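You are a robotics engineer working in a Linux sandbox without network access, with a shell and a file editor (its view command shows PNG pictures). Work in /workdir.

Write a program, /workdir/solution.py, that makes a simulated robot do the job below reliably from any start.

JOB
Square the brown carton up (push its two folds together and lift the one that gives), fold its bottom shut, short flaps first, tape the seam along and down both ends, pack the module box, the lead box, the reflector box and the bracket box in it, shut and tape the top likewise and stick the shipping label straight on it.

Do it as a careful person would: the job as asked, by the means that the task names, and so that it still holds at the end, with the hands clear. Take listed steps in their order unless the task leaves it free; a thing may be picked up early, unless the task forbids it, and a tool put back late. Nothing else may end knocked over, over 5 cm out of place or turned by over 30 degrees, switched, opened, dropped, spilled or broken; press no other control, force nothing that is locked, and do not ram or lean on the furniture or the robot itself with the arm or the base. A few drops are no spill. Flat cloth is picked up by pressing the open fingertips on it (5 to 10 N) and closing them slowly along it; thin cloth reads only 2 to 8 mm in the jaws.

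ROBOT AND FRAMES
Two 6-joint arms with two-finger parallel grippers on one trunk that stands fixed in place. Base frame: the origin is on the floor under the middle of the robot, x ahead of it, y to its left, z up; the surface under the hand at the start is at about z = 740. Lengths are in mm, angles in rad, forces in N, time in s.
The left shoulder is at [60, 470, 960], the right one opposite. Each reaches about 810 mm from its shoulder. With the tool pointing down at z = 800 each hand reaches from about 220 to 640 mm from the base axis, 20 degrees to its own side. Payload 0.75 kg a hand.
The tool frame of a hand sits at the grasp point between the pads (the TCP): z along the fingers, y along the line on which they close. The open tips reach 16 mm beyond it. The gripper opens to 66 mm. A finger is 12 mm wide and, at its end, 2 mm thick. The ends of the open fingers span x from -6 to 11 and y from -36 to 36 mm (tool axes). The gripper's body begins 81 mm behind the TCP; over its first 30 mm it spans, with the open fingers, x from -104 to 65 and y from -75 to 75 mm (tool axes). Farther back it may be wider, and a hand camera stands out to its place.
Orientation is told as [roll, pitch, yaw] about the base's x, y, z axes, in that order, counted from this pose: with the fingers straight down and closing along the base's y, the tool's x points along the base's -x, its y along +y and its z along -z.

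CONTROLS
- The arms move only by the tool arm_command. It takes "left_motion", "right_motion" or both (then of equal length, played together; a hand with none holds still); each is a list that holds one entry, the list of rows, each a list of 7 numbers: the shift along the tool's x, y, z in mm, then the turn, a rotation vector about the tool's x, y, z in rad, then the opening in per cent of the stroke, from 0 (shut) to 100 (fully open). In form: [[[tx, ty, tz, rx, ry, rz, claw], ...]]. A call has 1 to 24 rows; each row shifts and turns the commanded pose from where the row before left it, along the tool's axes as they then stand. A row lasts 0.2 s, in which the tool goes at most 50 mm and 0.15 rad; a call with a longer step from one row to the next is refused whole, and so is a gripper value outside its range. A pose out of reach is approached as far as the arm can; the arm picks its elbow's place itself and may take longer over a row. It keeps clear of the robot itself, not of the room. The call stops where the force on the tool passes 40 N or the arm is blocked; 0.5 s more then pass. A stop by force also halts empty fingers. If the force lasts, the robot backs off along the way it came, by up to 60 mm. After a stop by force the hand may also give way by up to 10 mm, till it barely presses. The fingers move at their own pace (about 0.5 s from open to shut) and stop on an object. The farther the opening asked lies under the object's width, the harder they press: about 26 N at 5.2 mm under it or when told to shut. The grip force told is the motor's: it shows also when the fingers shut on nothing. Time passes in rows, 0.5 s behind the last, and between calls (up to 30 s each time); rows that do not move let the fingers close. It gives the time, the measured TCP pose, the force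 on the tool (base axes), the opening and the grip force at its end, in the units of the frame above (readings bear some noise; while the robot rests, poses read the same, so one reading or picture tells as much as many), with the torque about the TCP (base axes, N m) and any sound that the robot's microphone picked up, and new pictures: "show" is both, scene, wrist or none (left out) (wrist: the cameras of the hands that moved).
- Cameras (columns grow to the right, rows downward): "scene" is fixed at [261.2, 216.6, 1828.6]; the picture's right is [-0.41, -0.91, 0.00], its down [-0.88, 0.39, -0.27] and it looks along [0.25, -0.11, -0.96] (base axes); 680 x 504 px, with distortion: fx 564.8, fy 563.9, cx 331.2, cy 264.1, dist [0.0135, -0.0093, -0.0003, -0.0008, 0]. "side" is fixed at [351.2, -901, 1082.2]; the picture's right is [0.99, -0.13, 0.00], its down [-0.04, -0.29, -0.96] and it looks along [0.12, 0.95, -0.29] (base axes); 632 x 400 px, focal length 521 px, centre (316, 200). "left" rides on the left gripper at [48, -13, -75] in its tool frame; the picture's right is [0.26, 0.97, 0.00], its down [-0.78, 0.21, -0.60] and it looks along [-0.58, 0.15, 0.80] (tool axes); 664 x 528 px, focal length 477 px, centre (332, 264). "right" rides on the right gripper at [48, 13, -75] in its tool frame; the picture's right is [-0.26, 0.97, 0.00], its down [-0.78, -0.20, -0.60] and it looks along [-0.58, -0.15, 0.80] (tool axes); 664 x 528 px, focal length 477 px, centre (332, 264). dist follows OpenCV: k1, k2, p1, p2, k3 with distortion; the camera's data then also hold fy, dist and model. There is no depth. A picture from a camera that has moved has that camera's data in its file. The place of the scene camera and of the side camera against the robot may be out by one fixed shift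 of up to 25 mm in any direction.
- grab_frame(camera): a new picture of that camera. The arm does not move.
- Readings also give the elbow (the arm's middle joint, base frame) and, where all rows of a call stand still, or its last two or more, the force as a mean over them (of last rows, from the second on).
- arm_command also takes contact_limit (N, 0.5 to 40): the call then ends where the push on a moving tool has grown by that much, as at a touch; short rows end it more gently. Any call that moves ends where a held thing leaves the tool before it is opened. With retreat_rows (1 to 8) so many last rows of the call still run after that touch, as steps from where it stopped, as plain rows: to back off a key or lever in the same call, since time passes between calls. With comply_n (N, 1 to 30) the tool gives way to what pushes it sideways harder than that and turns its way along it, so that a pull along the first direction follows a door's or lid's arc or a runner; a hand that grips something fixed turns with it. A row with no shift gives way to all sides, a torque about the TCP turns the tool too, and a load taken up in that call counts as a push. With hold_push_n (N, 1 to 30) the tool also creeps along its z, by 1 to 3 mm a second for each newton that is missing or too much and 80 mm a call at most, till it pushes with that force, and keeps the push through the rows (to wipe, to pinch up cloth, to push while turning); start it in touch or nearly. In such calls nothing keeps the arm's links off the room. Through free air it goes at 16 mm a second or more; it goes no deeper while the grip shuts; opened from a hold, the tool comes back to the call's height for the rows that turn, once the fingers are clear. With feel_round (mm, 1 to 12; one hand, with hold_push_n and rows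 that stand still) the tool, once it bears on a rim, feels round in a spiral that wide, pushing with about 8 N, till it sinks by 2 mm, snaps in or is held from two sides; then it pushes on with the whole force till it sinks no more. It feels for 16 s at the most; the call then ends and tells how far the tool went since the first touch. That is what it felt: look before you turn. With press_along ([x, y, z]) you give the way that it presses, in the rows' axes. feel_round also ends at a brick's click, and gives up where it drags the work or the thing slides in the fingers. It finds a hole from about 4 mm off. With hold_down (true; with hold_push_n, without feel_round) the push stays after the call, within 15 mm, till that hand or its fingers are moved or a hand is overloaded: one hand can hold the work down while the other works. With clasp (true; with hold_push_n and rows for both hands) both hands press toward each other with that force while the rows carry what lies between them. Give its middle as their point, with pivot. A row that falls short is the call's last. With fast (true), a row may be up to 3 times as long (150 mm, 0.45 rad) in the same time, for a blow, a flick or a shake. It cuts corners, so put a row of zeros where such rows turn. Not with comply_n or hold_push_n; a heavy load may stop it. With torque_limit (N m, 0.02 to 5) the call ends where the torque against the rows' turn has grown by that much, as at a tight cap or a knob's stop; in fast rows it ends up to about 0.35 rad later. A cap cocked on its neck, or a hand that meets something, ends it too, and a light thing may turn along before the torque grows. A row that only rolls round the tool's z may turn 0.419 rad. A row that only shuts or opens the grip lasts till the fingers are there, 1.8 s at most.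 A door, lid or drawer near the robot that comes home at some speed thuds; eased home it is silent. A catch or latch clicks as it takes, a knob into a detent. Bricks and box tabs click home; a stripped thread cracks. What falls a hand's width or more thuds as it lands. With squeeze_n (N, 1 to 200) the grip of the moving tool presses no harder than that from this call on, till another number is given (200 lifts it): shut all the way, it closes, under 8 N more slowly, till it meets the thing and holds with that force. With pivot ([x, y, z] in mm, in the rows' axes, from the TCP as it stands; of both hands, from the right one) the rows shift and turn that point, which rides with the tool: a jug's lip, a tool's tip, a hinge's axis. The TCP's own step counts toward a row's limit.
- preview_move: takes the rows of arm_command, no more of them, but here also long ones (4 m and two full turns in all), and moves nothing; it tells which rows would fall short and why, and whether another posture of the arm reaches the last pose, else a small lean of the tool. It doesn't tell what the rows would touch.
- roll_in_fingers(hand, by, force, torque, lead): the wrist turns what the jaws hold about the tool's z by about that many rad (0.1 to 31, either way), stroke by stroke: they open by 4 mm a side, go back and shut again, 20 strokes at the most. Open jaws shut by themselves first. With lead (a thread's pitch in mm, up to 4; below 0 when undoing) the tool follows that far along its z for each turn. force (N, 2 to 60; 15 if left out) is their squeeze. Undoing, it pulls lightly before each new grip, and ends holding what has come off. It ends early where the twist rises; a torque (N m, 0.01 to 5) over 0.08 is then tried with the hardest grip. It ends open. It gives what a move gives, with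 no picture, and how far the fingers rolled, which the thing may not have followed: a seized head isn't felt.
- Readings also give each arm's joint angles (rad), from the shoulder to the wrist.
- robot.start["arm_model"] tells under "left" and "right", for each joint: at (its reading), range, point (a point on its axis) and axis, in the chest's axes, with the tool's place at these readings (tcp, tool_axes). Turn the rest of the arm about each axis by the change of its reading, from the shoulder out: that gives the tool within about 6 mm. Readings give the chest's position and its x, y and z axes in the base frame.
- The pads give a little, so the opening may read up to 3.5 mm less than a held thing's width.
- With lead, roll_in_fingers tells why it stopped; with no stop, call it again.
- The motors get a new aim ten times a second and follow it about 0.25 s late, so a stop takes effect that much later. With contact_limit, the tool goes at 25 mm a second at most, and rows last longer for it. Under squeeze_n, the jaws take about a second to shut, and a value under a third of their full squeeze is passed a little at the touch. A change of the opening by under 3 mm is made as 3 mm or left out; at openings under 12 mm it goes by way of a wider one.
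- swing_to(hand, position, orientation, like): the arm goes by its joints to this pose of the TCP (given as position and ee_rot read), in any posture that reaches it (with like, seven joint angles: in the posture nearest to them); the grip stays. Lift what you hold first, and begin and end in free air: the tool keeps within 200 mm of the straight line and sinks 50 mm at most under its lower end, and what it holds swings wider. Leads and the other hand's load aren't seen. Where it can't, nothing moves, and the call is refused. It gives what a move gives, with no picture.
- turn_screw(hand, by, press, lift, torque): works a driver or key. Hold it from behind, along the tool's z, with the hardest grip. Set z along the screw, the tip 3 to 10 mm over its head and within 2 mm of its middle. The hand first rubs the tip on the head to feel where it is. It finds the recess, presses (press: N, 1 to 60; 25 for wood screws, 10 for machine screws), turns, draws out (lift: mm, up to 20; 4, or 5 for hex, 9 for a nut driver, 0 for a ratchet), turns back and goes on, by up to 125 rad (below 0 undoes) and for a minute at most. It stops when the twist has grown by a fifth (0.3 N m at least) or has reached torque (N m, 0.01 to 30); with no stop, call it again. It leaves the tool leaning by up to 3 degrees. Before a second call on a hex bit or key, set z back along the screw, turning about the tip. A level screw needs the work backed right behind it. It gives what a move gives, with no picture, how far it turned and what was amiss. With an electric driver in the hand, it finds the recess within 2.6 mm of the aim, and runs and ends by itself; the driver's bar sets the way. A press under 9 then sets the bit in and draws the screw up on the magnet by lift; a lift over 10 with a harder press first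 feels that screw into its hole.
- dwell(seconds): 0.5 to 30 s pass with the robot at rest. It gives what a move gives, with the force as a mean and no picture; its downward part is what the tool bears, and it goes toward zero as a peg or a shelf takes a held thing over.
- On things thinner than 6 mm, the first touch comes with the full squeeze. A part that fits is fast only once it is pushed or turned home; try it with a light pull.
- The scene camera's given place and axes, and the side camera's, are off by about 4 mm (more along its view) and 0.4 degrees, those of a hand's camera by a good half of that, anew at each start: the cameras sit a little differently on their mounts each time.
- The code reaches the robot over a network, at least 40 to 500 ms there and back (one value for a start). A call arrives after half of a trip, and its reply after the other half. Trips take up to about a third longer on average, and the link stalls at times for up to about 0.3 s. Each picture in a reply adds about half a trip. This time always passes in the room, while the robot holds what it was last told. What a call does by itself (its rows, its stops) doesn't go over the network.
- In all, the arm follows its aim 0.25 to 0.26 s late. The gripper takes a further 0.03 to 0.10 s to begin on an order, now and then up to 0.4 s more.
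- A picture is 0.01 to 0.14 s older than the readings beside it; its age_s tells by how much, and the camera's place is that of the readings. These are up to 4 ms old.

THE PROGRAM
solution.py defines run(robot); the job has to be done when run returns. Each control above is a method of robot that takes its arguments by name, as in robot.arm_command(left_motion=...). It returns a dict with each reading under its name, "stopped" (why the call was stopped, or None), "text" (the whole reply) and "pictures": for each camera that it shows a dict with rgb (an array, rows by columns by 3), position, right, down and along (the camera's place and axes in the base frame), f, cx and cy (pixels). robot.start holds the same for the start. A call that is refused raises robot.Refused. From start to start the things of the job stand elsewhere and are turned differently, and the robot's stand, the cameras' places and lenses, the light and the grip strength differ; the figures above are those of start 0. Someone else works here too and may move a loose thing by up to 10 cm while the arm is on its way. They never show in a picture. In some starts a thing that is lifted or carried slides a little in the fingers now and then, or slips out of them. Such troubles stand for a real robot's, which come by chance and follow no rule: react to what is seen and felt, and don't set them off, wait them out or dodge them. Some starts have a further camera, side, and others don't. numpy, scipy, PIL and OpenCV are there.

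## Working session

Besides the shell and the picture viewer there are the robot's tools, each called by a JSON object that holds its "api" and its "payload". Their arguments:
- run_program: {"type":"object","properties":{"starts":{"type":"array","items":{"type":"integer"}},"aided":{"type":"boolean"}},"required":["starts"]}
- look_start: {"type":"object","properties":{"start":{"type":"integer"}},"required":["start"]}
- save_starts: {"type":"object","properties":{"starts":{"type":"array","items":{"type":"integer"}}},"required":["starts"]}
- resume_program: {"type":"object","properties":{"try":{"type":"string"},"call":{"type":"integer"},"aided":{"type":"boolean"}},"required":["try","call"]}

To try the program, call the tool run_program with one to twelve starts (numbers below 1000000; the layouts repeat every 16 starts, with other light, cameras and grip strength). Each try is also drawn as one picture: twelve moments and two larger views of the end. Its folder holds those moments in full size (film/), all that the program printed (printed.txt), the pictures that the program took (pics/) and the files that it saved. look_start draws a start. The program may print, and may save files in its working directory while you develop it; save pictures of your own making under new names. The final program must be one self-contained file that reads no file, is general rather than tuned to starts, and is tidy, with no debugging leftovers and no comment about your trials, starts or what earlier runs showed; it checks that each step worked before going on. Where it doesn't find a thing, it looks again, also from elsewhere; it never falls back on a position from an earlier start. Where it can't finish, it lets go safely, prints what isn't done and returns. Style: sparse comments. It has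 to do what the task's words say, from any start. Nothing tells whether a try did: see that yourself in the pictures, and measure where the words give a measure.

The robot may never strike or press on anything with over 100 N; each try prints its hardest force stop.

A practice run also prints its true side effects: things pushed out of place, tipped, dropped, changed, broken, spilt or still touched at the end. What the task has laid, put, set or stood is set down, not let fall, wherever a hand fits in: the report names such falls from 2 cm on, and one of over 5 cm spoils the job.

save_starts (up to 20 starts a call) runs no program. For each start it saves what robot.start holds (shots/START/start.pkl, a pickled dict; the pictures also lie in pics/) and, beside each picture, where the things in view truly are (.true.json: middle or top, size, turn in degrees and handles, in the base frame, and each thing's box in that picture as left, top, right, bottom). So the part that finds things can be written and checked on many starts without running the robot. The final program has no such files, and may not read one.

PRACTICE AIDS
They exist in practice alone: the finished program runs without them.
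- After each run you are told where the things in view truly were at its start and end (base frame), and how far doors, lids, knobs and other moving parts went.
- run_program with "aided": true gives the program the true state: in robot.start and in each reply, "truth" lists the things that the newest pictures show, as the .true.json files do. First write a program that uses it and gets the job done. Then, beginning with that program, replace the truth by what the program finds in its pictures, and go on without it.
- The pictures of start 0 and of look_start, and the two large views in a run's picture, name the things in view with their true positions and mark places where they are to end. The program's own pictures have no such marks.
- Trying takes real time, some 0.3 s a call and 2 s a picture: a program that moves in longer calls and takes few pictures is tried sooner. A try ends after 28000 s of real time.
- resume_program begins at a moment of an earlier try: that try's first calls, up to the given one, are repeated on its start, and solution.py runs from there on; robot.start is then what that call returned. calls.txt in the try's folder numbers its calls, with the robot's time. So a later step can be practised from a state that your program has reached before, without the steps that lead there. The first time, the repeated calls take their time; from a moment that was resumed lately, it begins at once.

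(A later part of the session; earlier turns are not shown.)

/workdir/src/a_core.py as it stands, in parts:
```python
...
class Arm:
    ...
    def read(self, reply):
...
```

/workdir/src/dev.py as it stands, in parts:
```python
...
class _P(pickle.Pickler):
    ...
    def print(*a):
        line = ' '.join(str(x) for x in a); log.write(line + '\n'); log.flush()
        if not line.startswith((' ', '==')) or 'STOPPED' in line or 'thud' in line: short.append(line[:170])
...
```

View /workdir/tmp/m.png

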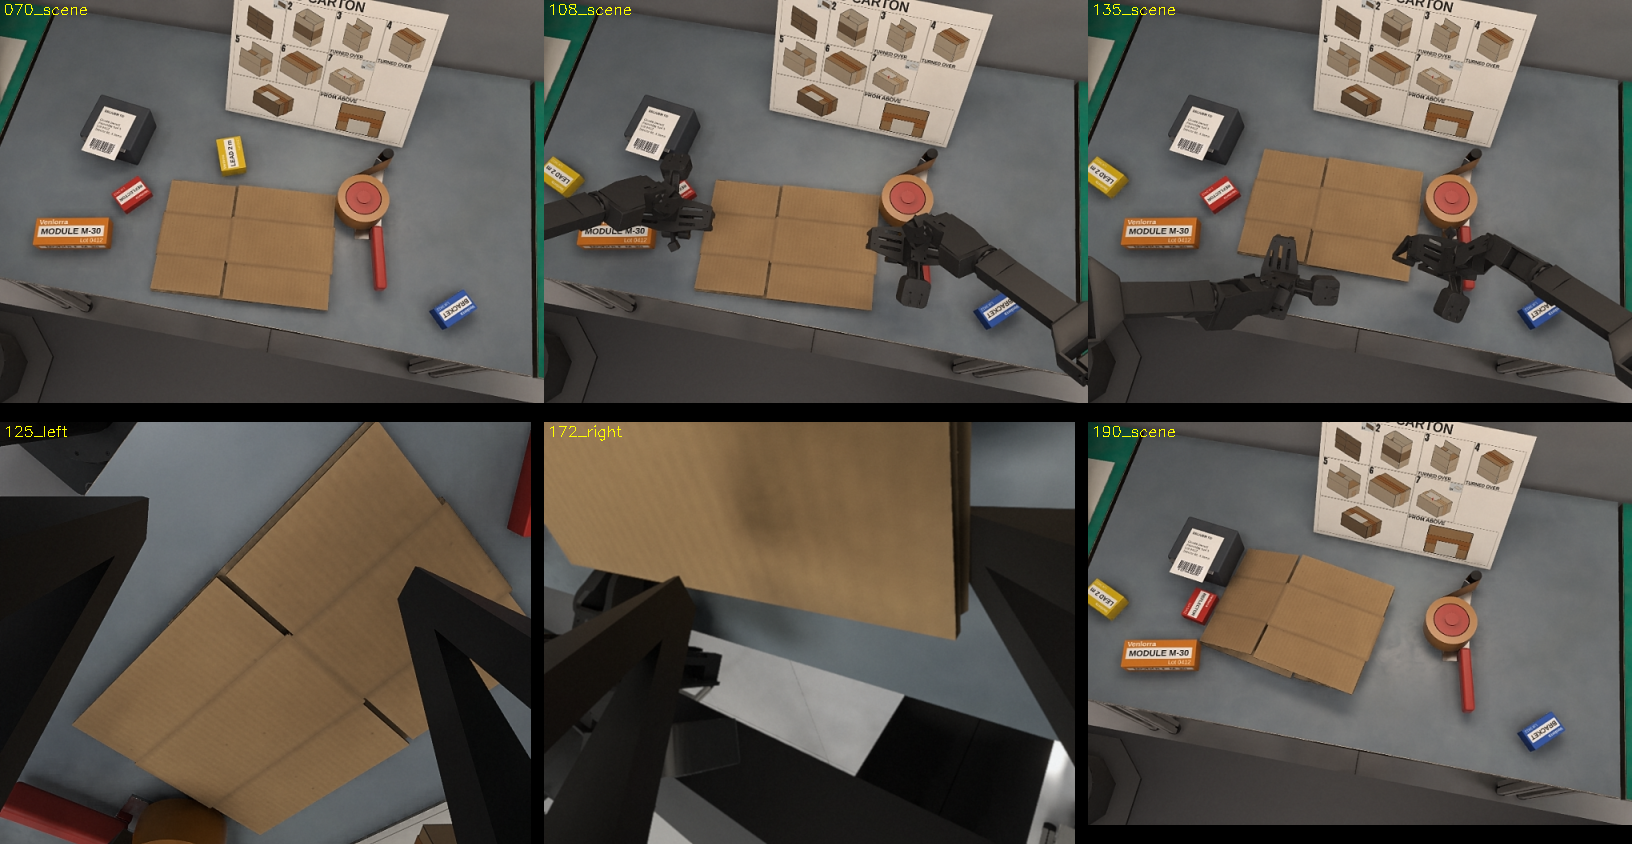

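```bash
cd /workdir && cat src/dev.py; cat tmp/full.py; ls runs | tail -70 | tr '\n' ' '; ls runs/128_start150 2>/dev/null | head -40
```

```text
# ---- development harness
import os, pickle, time, json, traceback
np.set_printoptions(precision=1, suppress=True, linewidth=200)
class Counted:
    def __init__(self, robot):
        self._r = robot; self.n = 0; self.start = robot.start; self.Refused = robot.Refused; self.last = robot.start; self.truth = {}
    def __getattr__(self, name):
        f = getattr(self._r, name)
        def g(**k):
            try: r = f(**k)
            except self.Refused as e:
                print(f'   #{self.n} {name} REFUSED', str(e)[:140]); raise
            self.n += 1
            if 'time' in r: self.last = r
            extra = [l for l in r.get('text', '').split('\n') if l and not l.startswith(('time', 'left_', 'right_', 'chest', 'picture')) and 'joints allow' not in l and 'stops so far' not in l]
            if r.get('stopped'): extra.append('STOPPED ' + str(r['stopped']))
            if extra and name != 'grab_frame': print(f'   #{self.n} {name}:', ' | '.join(extra)[:200])
            if r.get('pictures'):
                self.truth = {t['name'].replace('brown carton ', ''): t for t in r.get('truth', [])}
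            return r
        return g
class _P(pickle.Pickler):
    def persistent_id(self, o):
        if isinstance(o, type) and globals().get(o.__name__) is o and o.__module__ == Counted.__module__: return 'cls:' + o.__name__
        if isinstance(o, Counted): return 'robot'
def checkpoint(job, name):
    robot = job.rig.robot
    _P(open(f'ck_{name}.pkl', 'wb')).dump((robot.n, job))
    print(f'== ck_{name}: call {robot.n} t {robot.last["time"]:.0f} cpu {time.process_time():.0f}')
def restore(robot, path):
    class U(pickle.Unpickler):
        def persistent_load(self, k): return robot if k == 'robot' else globals()[k[4:]]
    n, job = U(open('/workdir/runs/' + path, 'rb')).load()
    if robot is not None: robot.n = n
    if isinstance(job, Job):
        for k, v in vars(Job(job.rig)).items(): vars(job).setdefault(k, v)
    return job
def keep(name, obj): _P(open(name + '.pkl', 'wb')).dump((0, obj))
def report(arm, tag=''):
    r = RIG.robot.last; P = arm.place(); G = arm.goal()
    print(f'{tag} [{RIG.robot.n}] {arm.name} at', P[:3, 3], 'err', P[:3, 3] - G[:3, 3], 'F', r[arm.name + '_contact_force'], 'w', arm.width)
def snap(*cams):
    tr = {}
    for c in cams or ('scene', 'side'):
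        try: RIG.call('grab_frame', camera=c); tr.update(RIG.robot.truth)
        except RIG.robot.Refused: pass
    RIG.robot.truth = tr
def true_carton(T=None):
    T = T or RIG.robot.truth
    th = [t['now'] if 'back' not in k else 180 - t['now'] for k, t in T.items() if k.endswith('wall')]
    a = rad(th[0]) if th else np.pi / 2
    c, s = np.cos(a), np.sin(a)
    walls = dict(front=vec(0, 75 * c, -75 * s - 1.7), back=vec(0, -75 * c, 75 * s + 1.7), left=vec(0, 110 + 1.7 * s, 1.7 * c), right=vec(0, -110 - 1.7 * s, -1.7 * c))
    P, Q = [], []
    for k, t in T.items():
        w = k.split()
        if k == 'brown carton': P.append(walls['front']); Q.append(t['centre'])
        elif w[-1] == 'wall': P.append(walls[w[0]]); Q.append(t['centre'])
        elif w[-1] == 'flap': P.append(walls[w[0]] + EX * (50.5 if w[0] in ('front', 'back') else 46.5) * (1 if w[1] == 'top' else -1)); Q.append(t['pivot'])
    if len(P) < 3: return None, None
    P, Q = np.array(P), np.array(Q)
    R = Rotation.align_vectors(Q - Q.mean(0), P - P.mean(0))[0].as_matrix()
    return pose(Q.mean(0) - R @ P.mean(0), R), np.degrees(a)
def truth_line():
    T = RIG.robot.truth
    if not T: return ''
    C, th = true_carton()
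    fl = ' '.join(f"{''.join(w[0] for w in k.split()[:2])}={t['now']:.0f}" for k, t in sorted(T.items()) if k.endswith('flap') and abs(t['now']) > 2)
    if C is None: return ' | true ' + fl + str([(t['centre'], t['yaw'], t['tilt']) for k, t in T.items() if k == 'brown carton'])
    return f" | true {C[:3, 3].round()} az {wrap(azimuth_of(C[:3, 1]), 180):.0f} axis {(100 * C[:3, 0]).round().astype(int)} th {th:.0f} " + fl
def state(tag='', cams=('scene', 'side')):
    if cams: snap(*cams)
    print(f'{tag} [{RIG.robot.n}]' + truth_line())
def _told(c):
    return f"{c.place[:2, 3].round()} az {np.degrees(heading(c.place)):.0f} {'lying' if c.lying else round(c.level)} th {c.angle:.0f} short {c.short:.0f} long {c.long:.0f}"
_survey, _glance = Job.survey, Job.glance
def survey(job, *a, **k):
    before = dict(job.places)
    _survey(job, *a, **k)
    moved = [f'{n} {flat_values(T) * (1, 1, 57.3)}' for n, T in job.places.items() if n not in before or apart(before[n], T)[0] > 8]
    print(f'  survey [{job.rig.robot.n}]', _told(job.carton) + truth_line(), *moved)
def glance(job):
    _glance(job); print(f'  glance [{job.rig.robot.n}]' + truth_line())
Job.survey, Job.glance = survey, glance
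_back_off = back_off
def back_off(job):
    r = job.rig.robot.last
    print('    misses', *(f"{a.name} {a.miss()} F {r.get(a.name + '_contact_force')} w {a.width}" for a in job.rig.arms))
    _back_off(job)
FLAT_STEPS = [step for _, steps in STEPS for step in steps]
def quiet_run(robot, **k):
    import builtins, io
    global print
    log = open('log.txt', 'w'); short = []
    def print(*a):
        line = ' '.join(str(x) for x in a); log.write(line + '\n'); log.flush()
        if not line.startswith((' ', '==')) or 'STOPPED' in line or 'thud' in line: short.append(line[:170])
    dev_run(robot, **k)
    builtins.print('\n'.join(short[:4] + short[4:][-5:]))
def dev_run(robot, resume=None, until=99, tries=2, then=None):
    global RIG
    robot = Counted(robot)
    job = restore(robot, resume) if resume else Job(Rig(robot))
    RIG = job.rig
    first = int(resume.split('ck_')[1][:2]) + 1 if resume else 0
    try:
        for k, step in list(enumerate(FLAT_STEPS))[first:until + 1]:
            attempt(job, *step, tries=tries)
            checkpoint(job, f'{k:02d}_{step[0].__name__}')
        if then: then(job)
        if until >= len(FLAT_STEPS): stand_back(job)
    except Exception as e:
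        print('GAVE UP', repr(e), [f'{f.name}:{f.lineno}' for f in traceback.extract_tb(e.__traceback__)][2:])
        checkpoint(job, 'failed'); state('end')
    return job
_withdraw_gun = withdraw_gun
def withdraw_gun(job):
    _withdraw_gun(job); snap('scene', 'left'); t = job.rig.robot.truth.get('red tape gun'); arm = job.rig.right
    if t: print('   gun centre in nominal gun frame', apply(GUN_HOLD @ inv(arm.place()), t['centre']), 'w', arm.width, 'tilt', t.get('tilt'))
_play = Rig.play
def play(rig, paths, openings=None, loads=None, **options):
    names = [f.name for f in traceback.extract_stack()]
    try: _play(rig, paths, openings, loads, **options)
    finally:
        if names[-2] == 'lift': print('   lift', rig.right.force, rig.right.miss(), 'L', rig.left.miss())
        if names[-2] == 'follow': print('   follow', *(f'{a.width} {a.squeeze} {a.miss()}' for a in rig.arms))
Rig.play = play
def run(robot): quiet_run(robot, tries=4)
120_start97 120_start98 120_start99 121_start103 121_start99 122_start103 122_start87 122_start96 123_start103 123_start104 123_start87 123_start99 124_start102 124_start103 124_start104 124_start87 124_start88 124_start99 125_start103 125_start104 125_start119 125_start120 126_start108 126_start109 126_start110 126_start111 126_start112 126_start113 126_start115 126_start117 126_start118 126_start122 126_start135 126_start136 127_start122 127_start136 127_start137 127_start138 127_start139 127_start140 127_start141 127_start142 127_start143 127_start144 127_start145 127_start146 128_start147 128_start148 128_start149 128_start150 128_start151 128_start152 128_start153 128_start154 128_start155 128_start156 128_start157 128_start158 129_start159 129_start160 129_start161 129_start162 129_start163 129_start164 129_start165 129_start166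 129_start167 129_start168 129_start169 129_start170 calls.txt
ck_00_calibrate.pkl
ck_01_take_stock.pkl
ck_02_open_flat.pkl
ck_03_stand_up.pkl
ck_04_make_square.pkl
ck_05_fold_short_flaps.pkl
ck_06_fold_long_flaps.pkl
ck_07_tape_seam.pkl
ck_08_turn_over.pkl
ck_09_spread_flaps.pkl
ck_10_pack.pkl
ck_11_shove_module.pkl
ck_12_pack.pkl
ck_13_pack.pkl
ck_14_pack.pkl
ck_15_fold_short_flaps.pkl
ck_16_fold_long_flaps.pkl
ck_17_tape_seam.pkl
ck_18_stick_label.pkl
ck_19_return_gun.pkl
film
film.png
log.txt
pics
printed.txt
solution.py
```

```bash
cd /workdir && cat src/a_core.py
```

```text
"""Squares up, tapes, packs, shuts and labels the shipping carton with two soft arms."""
from contextlib import suppress
from itertools import combinations, product

import cv2
import numpy as np
from scipy.ndimage import gaussian_filter1d, map_coordinates
from scipy.optimize import least_squares
from scipy.spatial.transform import Rotation

TABLE = 740.0
EX, EY, EZ = np.eye(3)
DOWN = np.diag([-1.0, 1.0, -1.0])
rad = np.radians


class Failed(Exception):
    """A step could not be done."""


def check(condition, trouble):
    if not condition:
        raise Failed(trouble)


# ---------------------------------------------------------------- geometry

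def vec(*values):
    return np.array(values, float)


def unit(v):
    return np.asarray(v, float) / np.linalg.norm(v)


def wrap(angle, period=2 * np.pi):
    return (angle + period / 2) % period - period / 2


def rot_x(a):
    c, s = np.cos(a), np.sin(a)
    return np.array([[1, 0, 0], [0, c, -s], [0, s, c]])


def rot_y(a):
    c, s = np.cos(a), np.sin(a)
    return np.array([[c, 0, s], [0, 1, 0], [-s, 0, c]])


def rot_z(a):
    c, s = np.cos(a), np.sin(a)
    return np.array([[c, -s, 0], [s, c, 0], [0, 0, 1]])


def from_rotvec(v):
    return cv2.Rodrigues(np.array(v, float))[0]


def to_rotvec(R):
    return Rotation.from_matrix(R).as_rotvec()


def pose(p=(0, 0, 0), R=np.eye(3)):
    T = np.eye(4)
    T[:3, :3], T[:3, 3] = R, p
    return T


def inv(T):
    return pose(-T[:3, :3].T @ T[:3, 3], T[:3, :3].T)


def apply(T, points):
    return np.asarray(points, float) @ T[:3, :3].T + T[:3, 3]


def shifted(T, d):
    return pose(T[:3, 3] + d, T[:3, :3])


def nudged(T, x):
    """T moved by x[:3] and turned about its own origin by x[3:], both in base axes."""
    return pose(T[:3, 3] + x[:3], from_rotvec(x[3:6]) @ T[:3, :3])


def planar(x, y, yaw, z=TABLE):
    return pose((x, y, z), rot_z(yaw))


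def heading(T):
    return np.arctan2(T[1, 0], T[0, 0])


def azimuth_of(direction):
    return np.degrees(np.arctan2(direction[1], direction[0]))


def blend(A, B, t):
    turn = to_rotvec(A[:3, :3].T @ B[:3, :3])
    return pose(A[:3, 3] + t * (B[:3, 3] - A[:3, 3]), A[:3, :3] @ from_rotvec(t * turn))


def apart(A, B):
    return np.linalg.norm(A[:3, 3] - B[:3, 3]), np.linalg.norm(to_rotvec(A[:3, :3].T @ B[:3, :3]))


def tool_axes(along, across):
    """Tool orientation with the fingers along `along`, closing as near along `across` as can be."""
    z = unit(along)
    x = unit(np.cross(across, z))
    return np.column_stack([x, np.cross(z, x), z])


def line(A, B, step=20.0, turn=0.09):
    """Poses from A (left out) to B."""
    d, a = apart(A, B)
    n = max(1, int(np.ceil(max(d / step, a / turn))))
    return [blend(A, B, (k + 1) / n) for k in range(n)]


def through(poses, step=20.0, turn=0.09):
    return [T for A, B in zip(poses, poses[1:]) for T in line(A, B, step, turn)]


# ---------------------------------------------------------------- arms

UPPER, FORE, HAND, CRANK = 305.9, 300.0, 199.7, 0.1974
LOW = vec(-3.054, -1.815, 0.035, -3.054, -1.832, -3.054)
HIGH = vec(3.054, 1.221, 3.106, 3.054, 2.199, 3.054)
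STROKE = 66.0
TIP = vec(3, 0, 16)
# mass (kg) of upper arm, forearm, wrist and hand
MASSES = (0.8, 0.85, 0.15, 0.75)
# joint stiffness in N m per rad
STIFFNESS = vec(155, 210, 300, 80, 120, 30)


def margin(q):
    return min((q - LOW).min(), (HIGH - q).min())


class Arm:
    """Kinematics of one arm, its calibration, and what it was last told."""

    def __init__(self, name, start):
        self.name = name
        self.side = 1 if name == "left" else -1
        model = start["arm_model"][name]
        self.shoulder = vec(*model["point"][1]) + start["chest position"]
        self.calibrate(np.zeros(18))
        self.read(start)
        self.q = np.delete(model["at"], 2)
        self.aim, self.way, self.trim = self.q.copy(), np.zeros(6), np.zeros(6)
        self.told = self.forward(self.q)
        self.claw = 100.0
        self.load = []
        self.carried = np.zeros((0, 3))
        self.mount = inv(self.told) @ camera_pose(start["pictures"][name])

    def calibrate(self, x):
        """x: joint zeros, shift and turn of the arm's foot, shift and turn of its camera."""
        self.zero = x[:6]
        self.foot = pose(self.shoulder + x[6:9], from_rotvec(x[9:12])) @ pose(-self.shoulder)
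        self.lens = pose(x[12:15], from_rotvec(x[15:18]))

    def read(self, reply):
        self.q = np.delete(reply[self.name + "_joint angles"], 2)
        R = Rotation.from_euler("xyz", reply[self.name + "_ee_rot"]).as_matrix() @ DOWN
        for q in self.backward(pose(reply[self.name + "_position"], R)):
            if np.abs(wrap(q - self.q)).max() < 0.05:
                self.q = self.q + wrap(q - self.q)
        self.width, self.squeeze = reply[self.name + "_gripper_width"], reply[self.name + "_gripper_force"]
        self.force = vec(*reply[self.name + "_contact_force"])

    def links(self, q):
        """Joint axes, elbow, wrist and tool orientation of the nominal arm."""
        m = -self.side
        A = rot_z(m * q[0])
        B = A @ rot_y(q[1] + q[2])
        C = B @ rot_z(m * q[3])
        R = C @ rot_y(q[4]) @ rot_z(m * q[5])
        elbow = self.shoulder + UPPER * (A @ rot_y(q[1] + CRANK))[:, 2]
        axes = np.array([m * EZ, A[:, 1], A[:, 1], m * B[:, 2], C[:, 1], m * R[:, 2]])
        return axes, elbow, elbow + FORE * B[:, 2], R

    def forward(self, q):
        _, _, wrist, R = self.links(q)
        return pose(wrist + HAND * R[:, 2], R)

    def backward(self, T):
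        m = -self.side
        d = T[:3, 3] - HAND * T[:3, 2] - self.shoulder
        c = (d @ d - UPPER ** 2 - FORE ** 2) / (2 * UPPER * FORE)
        if abs(c) > 1:
            return []
        bend = np.arccos(c)
        lean = np.arctan2(np.hypot(d[0], d[1]), d[2]) - np.arctan2(FORE * np.sin(bend), UPPER + FORE * c)
        yaw = np.arctan2(d[1], d[0])
        M = (rot_z(yaw) @ rot_y(lean + bend)).T @ T[:3, :3]
        return [vec(m * yaw, lean - CRANK, bend + CRANK, m * np.arctan2(s * M[1, 2], s * M[0, 2]),
                    s * np.arccos(np.clip(M[2, 2], -1, 1)), m * np.arctan2(s * M[2, 1], -s * M[2, 0]))
                for s in (1, -1)]

    def place(self, q=None):
        """True pose of the tool at these joint readings."""
        return self.foot @ self.forward((self.q if q is None else q) + self.zero)

    def goal(self):
        return self.place(self.aim)

    def miss(self):
        """How far the fingertips rest from their aim."""
        return apply(self.place(), TIP) - apply(self.goal(), TIP)

    def postures(self, T):
        return [q - self.zero for q in self.backward(inv(self.foot) @ T)]

    def solve(self, T, near):
        """The joint readings for a true pose that go on from `near`; None if out of reach."""
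        found = [near + wrap(q - near) for q in self.postures(T)]
        if not found:
            return None
        q = min(found, key=lambda q: np.abs(q - near).sum())
        # At the wrist's dead point the forearm need not roll.
        roll = (q[3] - near[3]) * (abs(q[4]) < 0.05)
        return q + (0, 0, 0, -roll, q[4] * (np.cos(roll) - 1), roll)

    def torque(self, q, force, point, first=5):
        """Joint torques (N m) from a force at a point carried by joint `first`."""
        axes, elbow, wrist, _ = self.links(q)
        centres = np.array([self.shoulder, self.shoulder, elbow, wrist, wrist, wrist])
        t = (axes * np.cross(point - centres, force)).sum(1) / 1000
        t[first + 1:] = 0
        return t

    def lag(self, q, way):
        """How far each joint rests from its command, by gravity and by friction against `way`."""
        _, elbow, wrist, R = self.links(q)
        centres = (0.3 * self.shoulder + 0.7 * elbow, 0.4 * elbow + 0.6 * wrist,
                   wrist + 40 * R[:, 2], wrist + R @ (-12, 0, 100))
        t = sum(self.torque(q, -9.81 * m * EZ, c, j) for m, c, j in zip(MASSES, centres, (1, 2, 4, 5)))
        sag = vec(0, 0.23 + 0.145 * t[1], 0.25, 0.57 * t[3], 0.47 * t[4], 0)
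        return rad(sag - way * vec(0.19, 0.51 + 0.078 * t[1], 0.52, 0.2, 0.25, 0.22))

    def command_for(self, q, load=()):
        """Takes q as the next aim and gives the angles to tell; a load is (force, point in the tool)."""
        self.way = np.clip(self.way + (q - self.aim) / rad(0.07), -1, 1)
        self.aim = q
        T = self.forward(q)
        bend = sum(self.torque(q, f, apply(T, p)) for f, p in (*self.load, *load)) / STIFFNESS
        told = q - self.lag(q, self.way) - bend + self.trim
        return np.clip(told, LOW + vec(0, 0, CRANK + 0.03, 0, 0, 0), HIGH)


def camera_pose(picture):
    return pose(picture["position"], Rotation.from_matrix(
        np.column_stack([picture["right"], picture["down"], picture["along"]])).as_matrix())


class Rig:
    """Moves the arms along true poses and takes calibrated pictures."""

    def __init__(self, robot):
        self.robot = robot
        self.left, self.right = Arm("left", robot.start), Arm("right", robot.start)
        self.arms = (self.left, self.right)
        self.scene_error = np.zeros(6)
        self.white = {}
        self.heard = ""

    def call(self, name, **arguments):
        reply = getattr(self.robot, name)(**arguments)
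        self.heard += " ".join(row for row in reply["text"].splitlines() if row.startswith("heard"))
        if "left_position" in reply:
            for arm in self.arms:
                arm.read(reply)
        return reply

    def other(self, arm):
        return self.right if arm is self.left else self.left

    def swing(self, arm, q):
        """A move through free air to these joint readings; False if the robot refuses it."""
        before = arm.aim, arm.way, arm.trim
        arm.trim = np.zeros(6)
        told = arm.command_for(q)
        T = arm.forward(told)
        try:
            reply = self.call("swing_to", hand=arm.name, position=T[:3, 3].tolist(),
                              orientation=Rotation.from_matrix(T[:3, :3] @ DOWN).as_euler("xyz").tolist(),
                              like=np.insert(told, 2, 0).tolist())
        except self.robot.Refused:
            arm.aim, arm.way, arm.trim = before
            return False
        arm.told = T
        if reply["stopped"]:
            self.resume(arm)
            raise Failed(reply["stopped"])
        return True

    def resume(self, arm):
        """After a stop, the command lies where the tool has got to."""
        arm.aim, arm.way, arm.trim = arm.q.copy(), np.zeros(6), np.zeros(6)
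        arm.told = arm.forward(arm.q)

    def play(self, paths, openings=None, loads=None, **options):
        """Plays true poses, a row each, on one arm or both. openings and loads go by arm and row."""
        n = max(len(path) for path in paths.values())
        told = {}
        for arm, path in paths.items():
            qs = [arm.aim]
            for T in list(path) + [path[-1]] * (n - len(path)):
                q = arm.solve(T, qs[-1])
                if q is None or margin(q) < -0.03:
                    raise Failed(f"the {arm.name} hand cannot reach {T[:3, 3].round()}")
                qs.append(q)
            told[arm] = qs[1:]
        for arm, qs in told.items():
            extra = (loads or {}).get(arm, [()] * n)
            told[arm] = [arm.forward(arm.command_for(q, e)) for q, e in zip(qs, extra)]
        rows = {arm: [] for arm in paths}
        for k in range(n):
            steps = [apart(arm.told, told[arm][k]) for arm in paths]
            parts = max(1, int(np.ceil(max(max(d / 48, a / 0.145) for d, a in steps))))
            for arm in paths:
                begin = arm.told
                if openings:
                    arm.claw = float(min(100, 100 * openings[arm][k] / STROKE))
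                for j in range(parts):
                    T = blend(begin, told[arm][k], (j + 1) / parts)
                    D = inv(arm.told) @ T
                    rows[arm].append([*D[:3, 3].tolist(), *to_rotvec(D[:3, :3]).tolist(), arm.claw])
                    arm.told = T
        total = len(next(iter(rows.values())))
        size = int(np.ceil(total / np.ceil(total / 24)))
        for k in range(0, total, size):
            reply = self.call("arm_command", **{arm.name + "_motion": [r[k:k + size]] for arm, r in rows.items()}, **options)
            trouble = reply["stopped"] or "would meet" in reply["text"] and "a hand has come too near the robot itself"
            if trouble:
                for arm in paths:
                    self.resume(arm)
                raise Failed(trouble)

    def move(self, arm, *poses, step=25.0, turn=0.1, **options):
        self.play({arm: through([arm.goal(), *poses], step, turn)}, **options)

    def wait(self, seconds):
        for _ in range(int(np.ceil(seconds / 30))):
            self.call("dwell", seconds=min(seconds, 30))

    def grip(self, arm, opening):
        """Opens or shuts the fingers to so many mm and gives the width they come to."""
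        arm.claw = float(np.clip(100 * opening / STROKE, 0, 100))
        self.call("arm_command", **{arm.name + "_motion": [[[0, 0, 0, 0, 0, 0, arm.claw]] * 3]})
        return arm.width

    def settle(self, *arms, within=1.5, rounds=3):
        """Trims the commands till the free arms rest on their aims."""
        for _ in range(rounds):
            off = [arm for arm in arms if apart(arm.place(), arm.goal())[0] > within]
            if not off:
                break
            for arm in off:
                error = arm.aim - arm.q
                arm.trim = arm.trim + np.clip(error, -0.06, 0.06) * np.abs(arm.way)
                arm.way = np.where(np.abs(error) > rad(0.04), np.sign(error), arm.way)
            self.play({arm: [arm.goal()] for arm in off})

    def look(self, arm=None):
        """A picture from an arm's camera or, with no arm, from the scene camera."""
        name = arm.name if arm else "scene"
        picture = self.call("grab_frame", camera=name)["pictures"][name]
        view = View(picture, self.white.get(name), arm)
        if arm:
            view.q = arm.solve(arm.foot @ view.T @ inv(arm.mount), arm.q)
            view.q = arm.q if view.q is None else view.q + arm.zero
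            view.T = arm.place(view.q) @ arm.lens @ arm.mount
        else:
            view.T = nudged(view.T, self.scene_error)
        return view
```

```bash
cd /workdir && for d in runs/126_* runs/127_* runs/128_*; do python3 - $d <<'E'
import sys,re
L=open(sys.argv[1]+'/log.txt').read().split('\n')
i=[k for k,l in enumerate(L) if l.startswith('== ck_02')]
if not i: print(sys.argv[1],'none'); sys.exit()
L=L[:i[0]]
lifts=[l for l in L if l.startswith('   lift')]
sv=[l for l in L if l.startswith('  survey')]
print(sys.argv[1][5:], ' '.join(lifts[-3].split()[1:]).split('L')[1], '|', ' '.join(lifts[-2].split()[1:]).split('L')[1], '|', ' '.join(lifts[-1].split()[1:]).split('L')[1], '|', sv[-1][9:75])
E
done; grep -n "lift\|survey\|glance\|ck_0" runs/128_start149/log.txt | head -40
```

```text
126_start108  [0. 0.1 1. ] |  [-0.1 0.8 1. ] |  [-1.3 -0.9 1.8] | [137] [470.  94.] az -0 lying th 45 short 0 long 0 | true [([469.0
126_start109  [-0.4 -1.1 0.8] |  [-0.4 -0.6 0.5] |  [ 1.3 -1.6 0.4] | [132] [471.  72.] az -1 lying th 45 short 0 long 0 | true [([473.0
126_start110  [ 0.2 -2.3 1. ] |  [-0. -2.1 1. ] |  [-0.6 -2.9 1.5] | [135] [468. 113.] az 0 lying th 46 short 0 long 0 | true [([466.0,
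126_start111  [-1.4 -1.9 0.4] |  [-1.4 -1.5 0.2] |  [ 2.2 -1.2 -93.2] | [130] [468.  86.] az -6 lying th 46 short 0 long 0 | true [([474.0
126_start112  [ 0.1 -1.2 1.1] |  [ 0.1 -0.9 1.2] |  [ 2.5 -2. -0.2] | [147] [472.  77.] az -1 lying th 47 short 0 long 0 | true [([477.0
126_start113  [-1.8 0.4 0.6] |  [-1.9 0.7 0.5] |  [-1.5 -1. -0.4] | [118] [469. 153.] az -0 lying th 45 short 0 long 0 | true [([475.0
126_start115  [-0.7 -0.2 0.5] |  [-1.2 0.7 0.4] |  [ 0.6 -0.2 -90.6] | [136] [470. 188.] az -7 lying th 45 short 0 long 0 | true [([472.0
126_start117  [ 0.2 -1.3 0.6] |  [ 0.2 -1.1 0.7] |  [ 3.9 -1.9 -1.6] | [154] [463. 169.] az -0 lying th 45 short 0 long 0 | true [([466.0
126_start118  [-0.7 -0.7 0.6] |  [-0.9 -0.4 0.6] |  [ 0.1 -0.6 1.6] | [133] [468.  65.] az -0 lying th 46 short 0 long 0 | true [([472.0
126_start122  [-1.1 -0.2 0.9] |  [-1.1 -0.1 0.8] |  [-1. -0.7 1.1] | [144] [469. -53.] az -7 lying th 45 short 0 long 0 | true [([469.0
126_start135  [ 0.3 -1.4 0.8] |  [ 0.1 -0.8 0.8] |  [-0.4 -2.5 3.2] | [134] [482.  38.] az -11 lying th 46 short 0 long 0 | true [([482.
126_start136  [-0.2 -1.2 0.6] |  [-0.5 -0.8 0.7] |  [-0.2 -0.4 3.5] | [135] [470. -58.] az -7 lying th 45 short 0 long 0 | true []
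127_start122  [-1.1 0.3 0.9] |  [-1.1 0.6 0.9] |  [-0.9 -0.8 2.5] | [148] [471. -54.] az -7 lying th 45 short 0 long 0 | true [([471.0
127_start136  [-1. -1.9 0.8] |  [-1. -1.4 0.7] |  [-0.5 -1.1 0.5] | [134] [469. -56.] az -7 lying th 45 short 0 long 0 | true [([471.0
127_start137  [-0.1 -2.2 0.5] |  [-0.1 -1.9 0.5] |  [ 0.9 -1.8 0.4] | [133] [469.  74.] az -0 lying th 45 short 0 long 0 | true [([474.0
127_start138  [-1.8 -0.6 0.9] |  [-1.7 -0.5 0.8] |  [-0.4 -1. 1. ] | [148] [470. -55.] az -7 lying th 46 short 0 long 0 | true [([470.0
127_start139  [-1.2 1. 0.4] |  [-1.1 1.8 0.2] |  [-0.7 0.2 1.3] | [135] [469.  74.] az -0 lying th 46 short 0 long 0 | true [([469.0
127_start140  [ 0.3 -0.8 0.6] |  [ 0.1 -0.2 0.7] |  [-1.4 -0.9 0.7] | [138] [470.  94.] az 0 lying th 45 short 0 long 0 | true [([469.0,
127_start141  [-1.5 -1.9 0.9] |  [-1.6 -1.5 0.8] |  [ 0.4 -2.6 0.4] | [134] [470.  69.] az -0 lying th 45 short 0 long 0 | true [([473.0
127_start142  [ 0.4 -0.4 0.7] |  [ 0.4 -0.3 0.7] |  [-0.6 -1.7 2.5] | [187] [469. 115.] az -0 lying th 45 short 0 long 0 | true [([469.0
127_start143  [-0.7 -1.9 0.4] |  [-0.7 -0.7 0.3] |  [ 0.1 -1.5 3.8] | [137] [471.  84.] az -7 lying th 46 short 0 long 0 | true [([480.0
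127_start144  [ 0.5 -2.8 0.5] |  [ 0.5 -2.3 0.5] |  [ 1.3 -1.7 -0.3] | [153] [470. 124.] az 6 lying th 45 short 0 long 0 | true [([476.0,
127_start145  [-0.7 -0.2 0.4] |  [-0.7 0.1 0.3] |  [-1.1 -1.5 1.5] | [118] [468. 154.] az 0 lying th 45 short 0 long 0 | true [([475.0,
127_start146  [-0.1 -0.9 0.9] |  [-0.3 -0.6 0.9] |  [-0.8 -1. 1.1] | [131] [468. 142.] az -6 lying th 44 short 0 long 0 | true [([464.0
128_start147  [-0.5 -1.6 0.8] |  [-0.6 -1.6 0.2] |  [ 0.8 2.6 -93.9] | [160] [321. 543.] az -8 lying th 41 short 0 long 0 | true [310. 48
128_start148  [ 0.7 -1.1 0.5] |  [ 0.5 -0.7 0.6] |  [ 0.3 -1.4 2.5] | [169] [474.  99.] az -0 lying th 46 short 0 long 0 | true [([477.0
128_start149  [-0.2 -0.8 0.8] |  [-0.4 -0.5 0.8] |  [-1.2 -1.3 0.6] | [154] [468. 170.] az -6 lying th 45 short 0 long 0 | true [([473.0
128_start150  [1.4 0.9 0.6] |  [1.3 1.4 0.5] |  [1. 1.4 1.4] | [145] [474.  54.] az -2 lying th 44 short 0 long 0 | true [([477.0
128_start151  [ 0.2 -1.3 1.1] |  [ 0.1 -0.9 1. ] |  [-1.7 -1.3 4.3] | [136] [479.  38.] az -11 lying th 44 short 0 long 0 | true [([480.
128_start152  [-0.3 0. 0.8] |  [-0.3 0.3 0.8] |  [0.3 0.1 2. ] | [141] [469. -57.] az -7 lying th 45 short 0 long 0 | true [([470.0
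128_start153  [-0.4 -0.1 0.5] |  [-0.4 0.1 0.5] |  [ 2.4 -0.8 0.7] | [135] [470.  73.] az -0 lying th 45 short 0 long 0 | true [([475.0
128_start154  [-0.9 -1.4 1.1] |  [-1.1 -0.8 1. ] |  [-0.7 -2. 1.2] | [145] [471. -51.] az -6 lying th 46 short 0 long 0 | true [([471.0
128_start155  [-1.4 -0.4 0.7] |  [-1.4 -0.2 0.7] |  [-1.6 -1. 2. ] | [133] [469.  70.] az -0 lying th 45 short 0 long 0 | true [([472.0
128_start156  [ 0.7 -1.3 0.5] |  [ 0.5 -1. 0.5] |  [-2. -0.6 -0. ] | [134] [471.  97.] az 0 lying th 45 short 0 long 0 | true [([469.0,
128_start157  [-0.1 -0.4 0.5] |  [-0.3 0. 0.6] |  [ 1.6 -0.7 -0.6] | [135] [470.  69.] az -0 lying th 45 short 0 long 0 | true [([473.0
128_start158  [-0.1 -0.7 0.9] |  [-0.2 -0.5 0.8] |  [-0.2 -2.3 1.4] | [135] [470. 115.] az -0 lying th 46 short 0 long 0 | true [([468.0
1:== ck_00_calibrate: call 55 t 69 cpu 5
2:  survey [57] [393. 155.] az 4 lying th 2 short 0 long 0 | true [([397.0, 156.0, 742.0], -86.0, 0)] tape gun [ 487.6 -162.3    9.2] label [564.2 409.9  -8.2] module box [347.5 438.6 -79. ] lead box [586.9 150.5  20.2] reflector box [456.8 344.8 -40.4] bracket box [ 329.  -356.3  -48.6]
3:== ck_01_take_stock: call 57 t 69 cpu 6
4:  survey [58] [393. 155.] az 4 lying th 2 short 0 long 0 | true [([397.0, 156.0, 742.0], -86.0, 0)]
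5:  survey [59] [393. 155.] az 4 lying th 2 short 0 long 0 | true [([397.0, 156.0, 742.0], -86.0, 0)]
6:  survey [78] [393. 155.] az 4 lying th 2 short 0 long 0 | true [([397.0, 156.0, 742.0], -86.0, 0)]
7:  glance [87] | true [402.  82. 747.] az -86 axis [100   7   0] th 2 
8:  glance [108] | true [465.  98. 747.] az 84 axis [100 -10   0] th 2 
9:   lift [-2.3 -4.7  4. ] [1.2 1.6 1.3] L [ 0.2 -0.6  0.5]
10:   lift [-1.8 -3.1  3.2] [1.2 0.8 1. ] L [ 0.2 -0.5  0.5]
11:   lift [-3.5 -3.9  3.1] [1.6 0.6 0.9] L [ 0.3 -0.5  0.5]
12:   lift [-4.  -4.6  3.2] [1.1 1.5 0.9] L [ 0.2 -0.6  0.5]
13:   lift [-2.5 -4.5  4. ] [1.2 0.5 0. ] L [ 0.4 -0.5  0.6]
14:   lift [-3.  -5.1  2.9] [0.5 1.3 0.2] L [ 0.4 -0.6  0.6]
15:   lift [-3.2 -5.8  3.8] [1.2 0.9 0.3] L [ 0.5 -0.6  0.6]
16:   lift [-2.7 -4.7  3.1] [1.2 0.1 0.4] L [ 0.5 -0.6  0.6]
17:   lift [-3.  -5.5  1.8] [ 1.  -0.6  0.2] L [ 0.6 -0.7  0.6]
18:   lift [-2.6 -6.8  4. ] [ 0.9 -1.1 -0.3] L [ 0.6 -0.7  0.6]
19:   lift [-5.3 -8.1  5.3] [ 1.2 -1.4  0.1] L [ 0.7 -0.7  0.6]
20:   lift [ -5.8 -10.3   6.6] [ 1.3 -2.2 -0.1] L [ 0.7 -0.7  0.6]
21:   lift [ -7.2 -13.8   9.6] [ 1.3 -2.6 -0.3] L [ 0.8 -0.7  0.6]
22:   lift [ -8.4 -14.    9.6] [ 1.3 -3.5 -0.4] L [ 0.9 -0.7  0.6]
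23:   lift [ -8.6 -15.3   9.7] [ 1.8 -4.2 -0.5] L [ 0.9 -0.7  0.6]
24:   lift [ 1.8 -2.2 -5.4] [ 1.4 -2.1 -2.2] L [ 0.8 -0.9  0.7]
25:   lift [ 1.3 -1.5 -4.9] [ 1.8 -3.  -3.9] L [-0.2 -0.8  0.8]
26:   lift [ 6.5  7.2 -2.2] [-0.4 -1.7 -2.8] L [-0.4 -0.5  0.8]
27:   lift [ 1.4  1.6 -0.8] [ 1.9 -1.4 -1.2] L [-1.2 -1.3  0.6]
28:  survey [154] [468. 170.] az -6 lying th 45 short 0 long 0 | true [([473.0, 173.0, 742.0], -96.0, 0)]
29:== ck_02_open_flat: call 154 t 206 cpu 14
30:  glance [161] | true [467. 119. 795.] az 84 axis [100 -10   0] th 43 
31:  survey [171] [414. 119.] az -91 177 th 53 short 0 long 0 | true [([355.0, 166.0, 866.0], -92.0, 90)]
32:== ck_03_stand_up: call 171 t 232 cpu 17
33:  survey [172] [414. 119.] az -91 177 th 53 short 0 long 0 | true [([355.0, 166.0, 866.0], -92.0, 90)]
34:  glance [179] | true [417. 121. 866.] az 88 axis [   0    0 -100] th 55 
44:  survey [195] [407.  95.] az 64 177 th 87 short 0 long 0 | true [([343.0, 135.0, 866.0], -116.0, 90)]
45:  glance [202] | true [410.  97. 866.] az 64 axis [   0    0 -100] th 87 
55:  survey [218] [398.  90.] az 68 177 th 93 short 0 long 0 | true [([328.0, 118.0, 866.0], -112.0, 90)]
56:== ck_04_make_square: call 218 t 309 cpu 27
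57:  survey [219] [398.  90.] az 68 177 th 92 short 0 long 0 | true [([328.0, 118.0, 866.0], -112.0, 90)]
58:  glance [227] | true [401.  92. 866.] az 68 axis [   0    0 -100] th 92 
```

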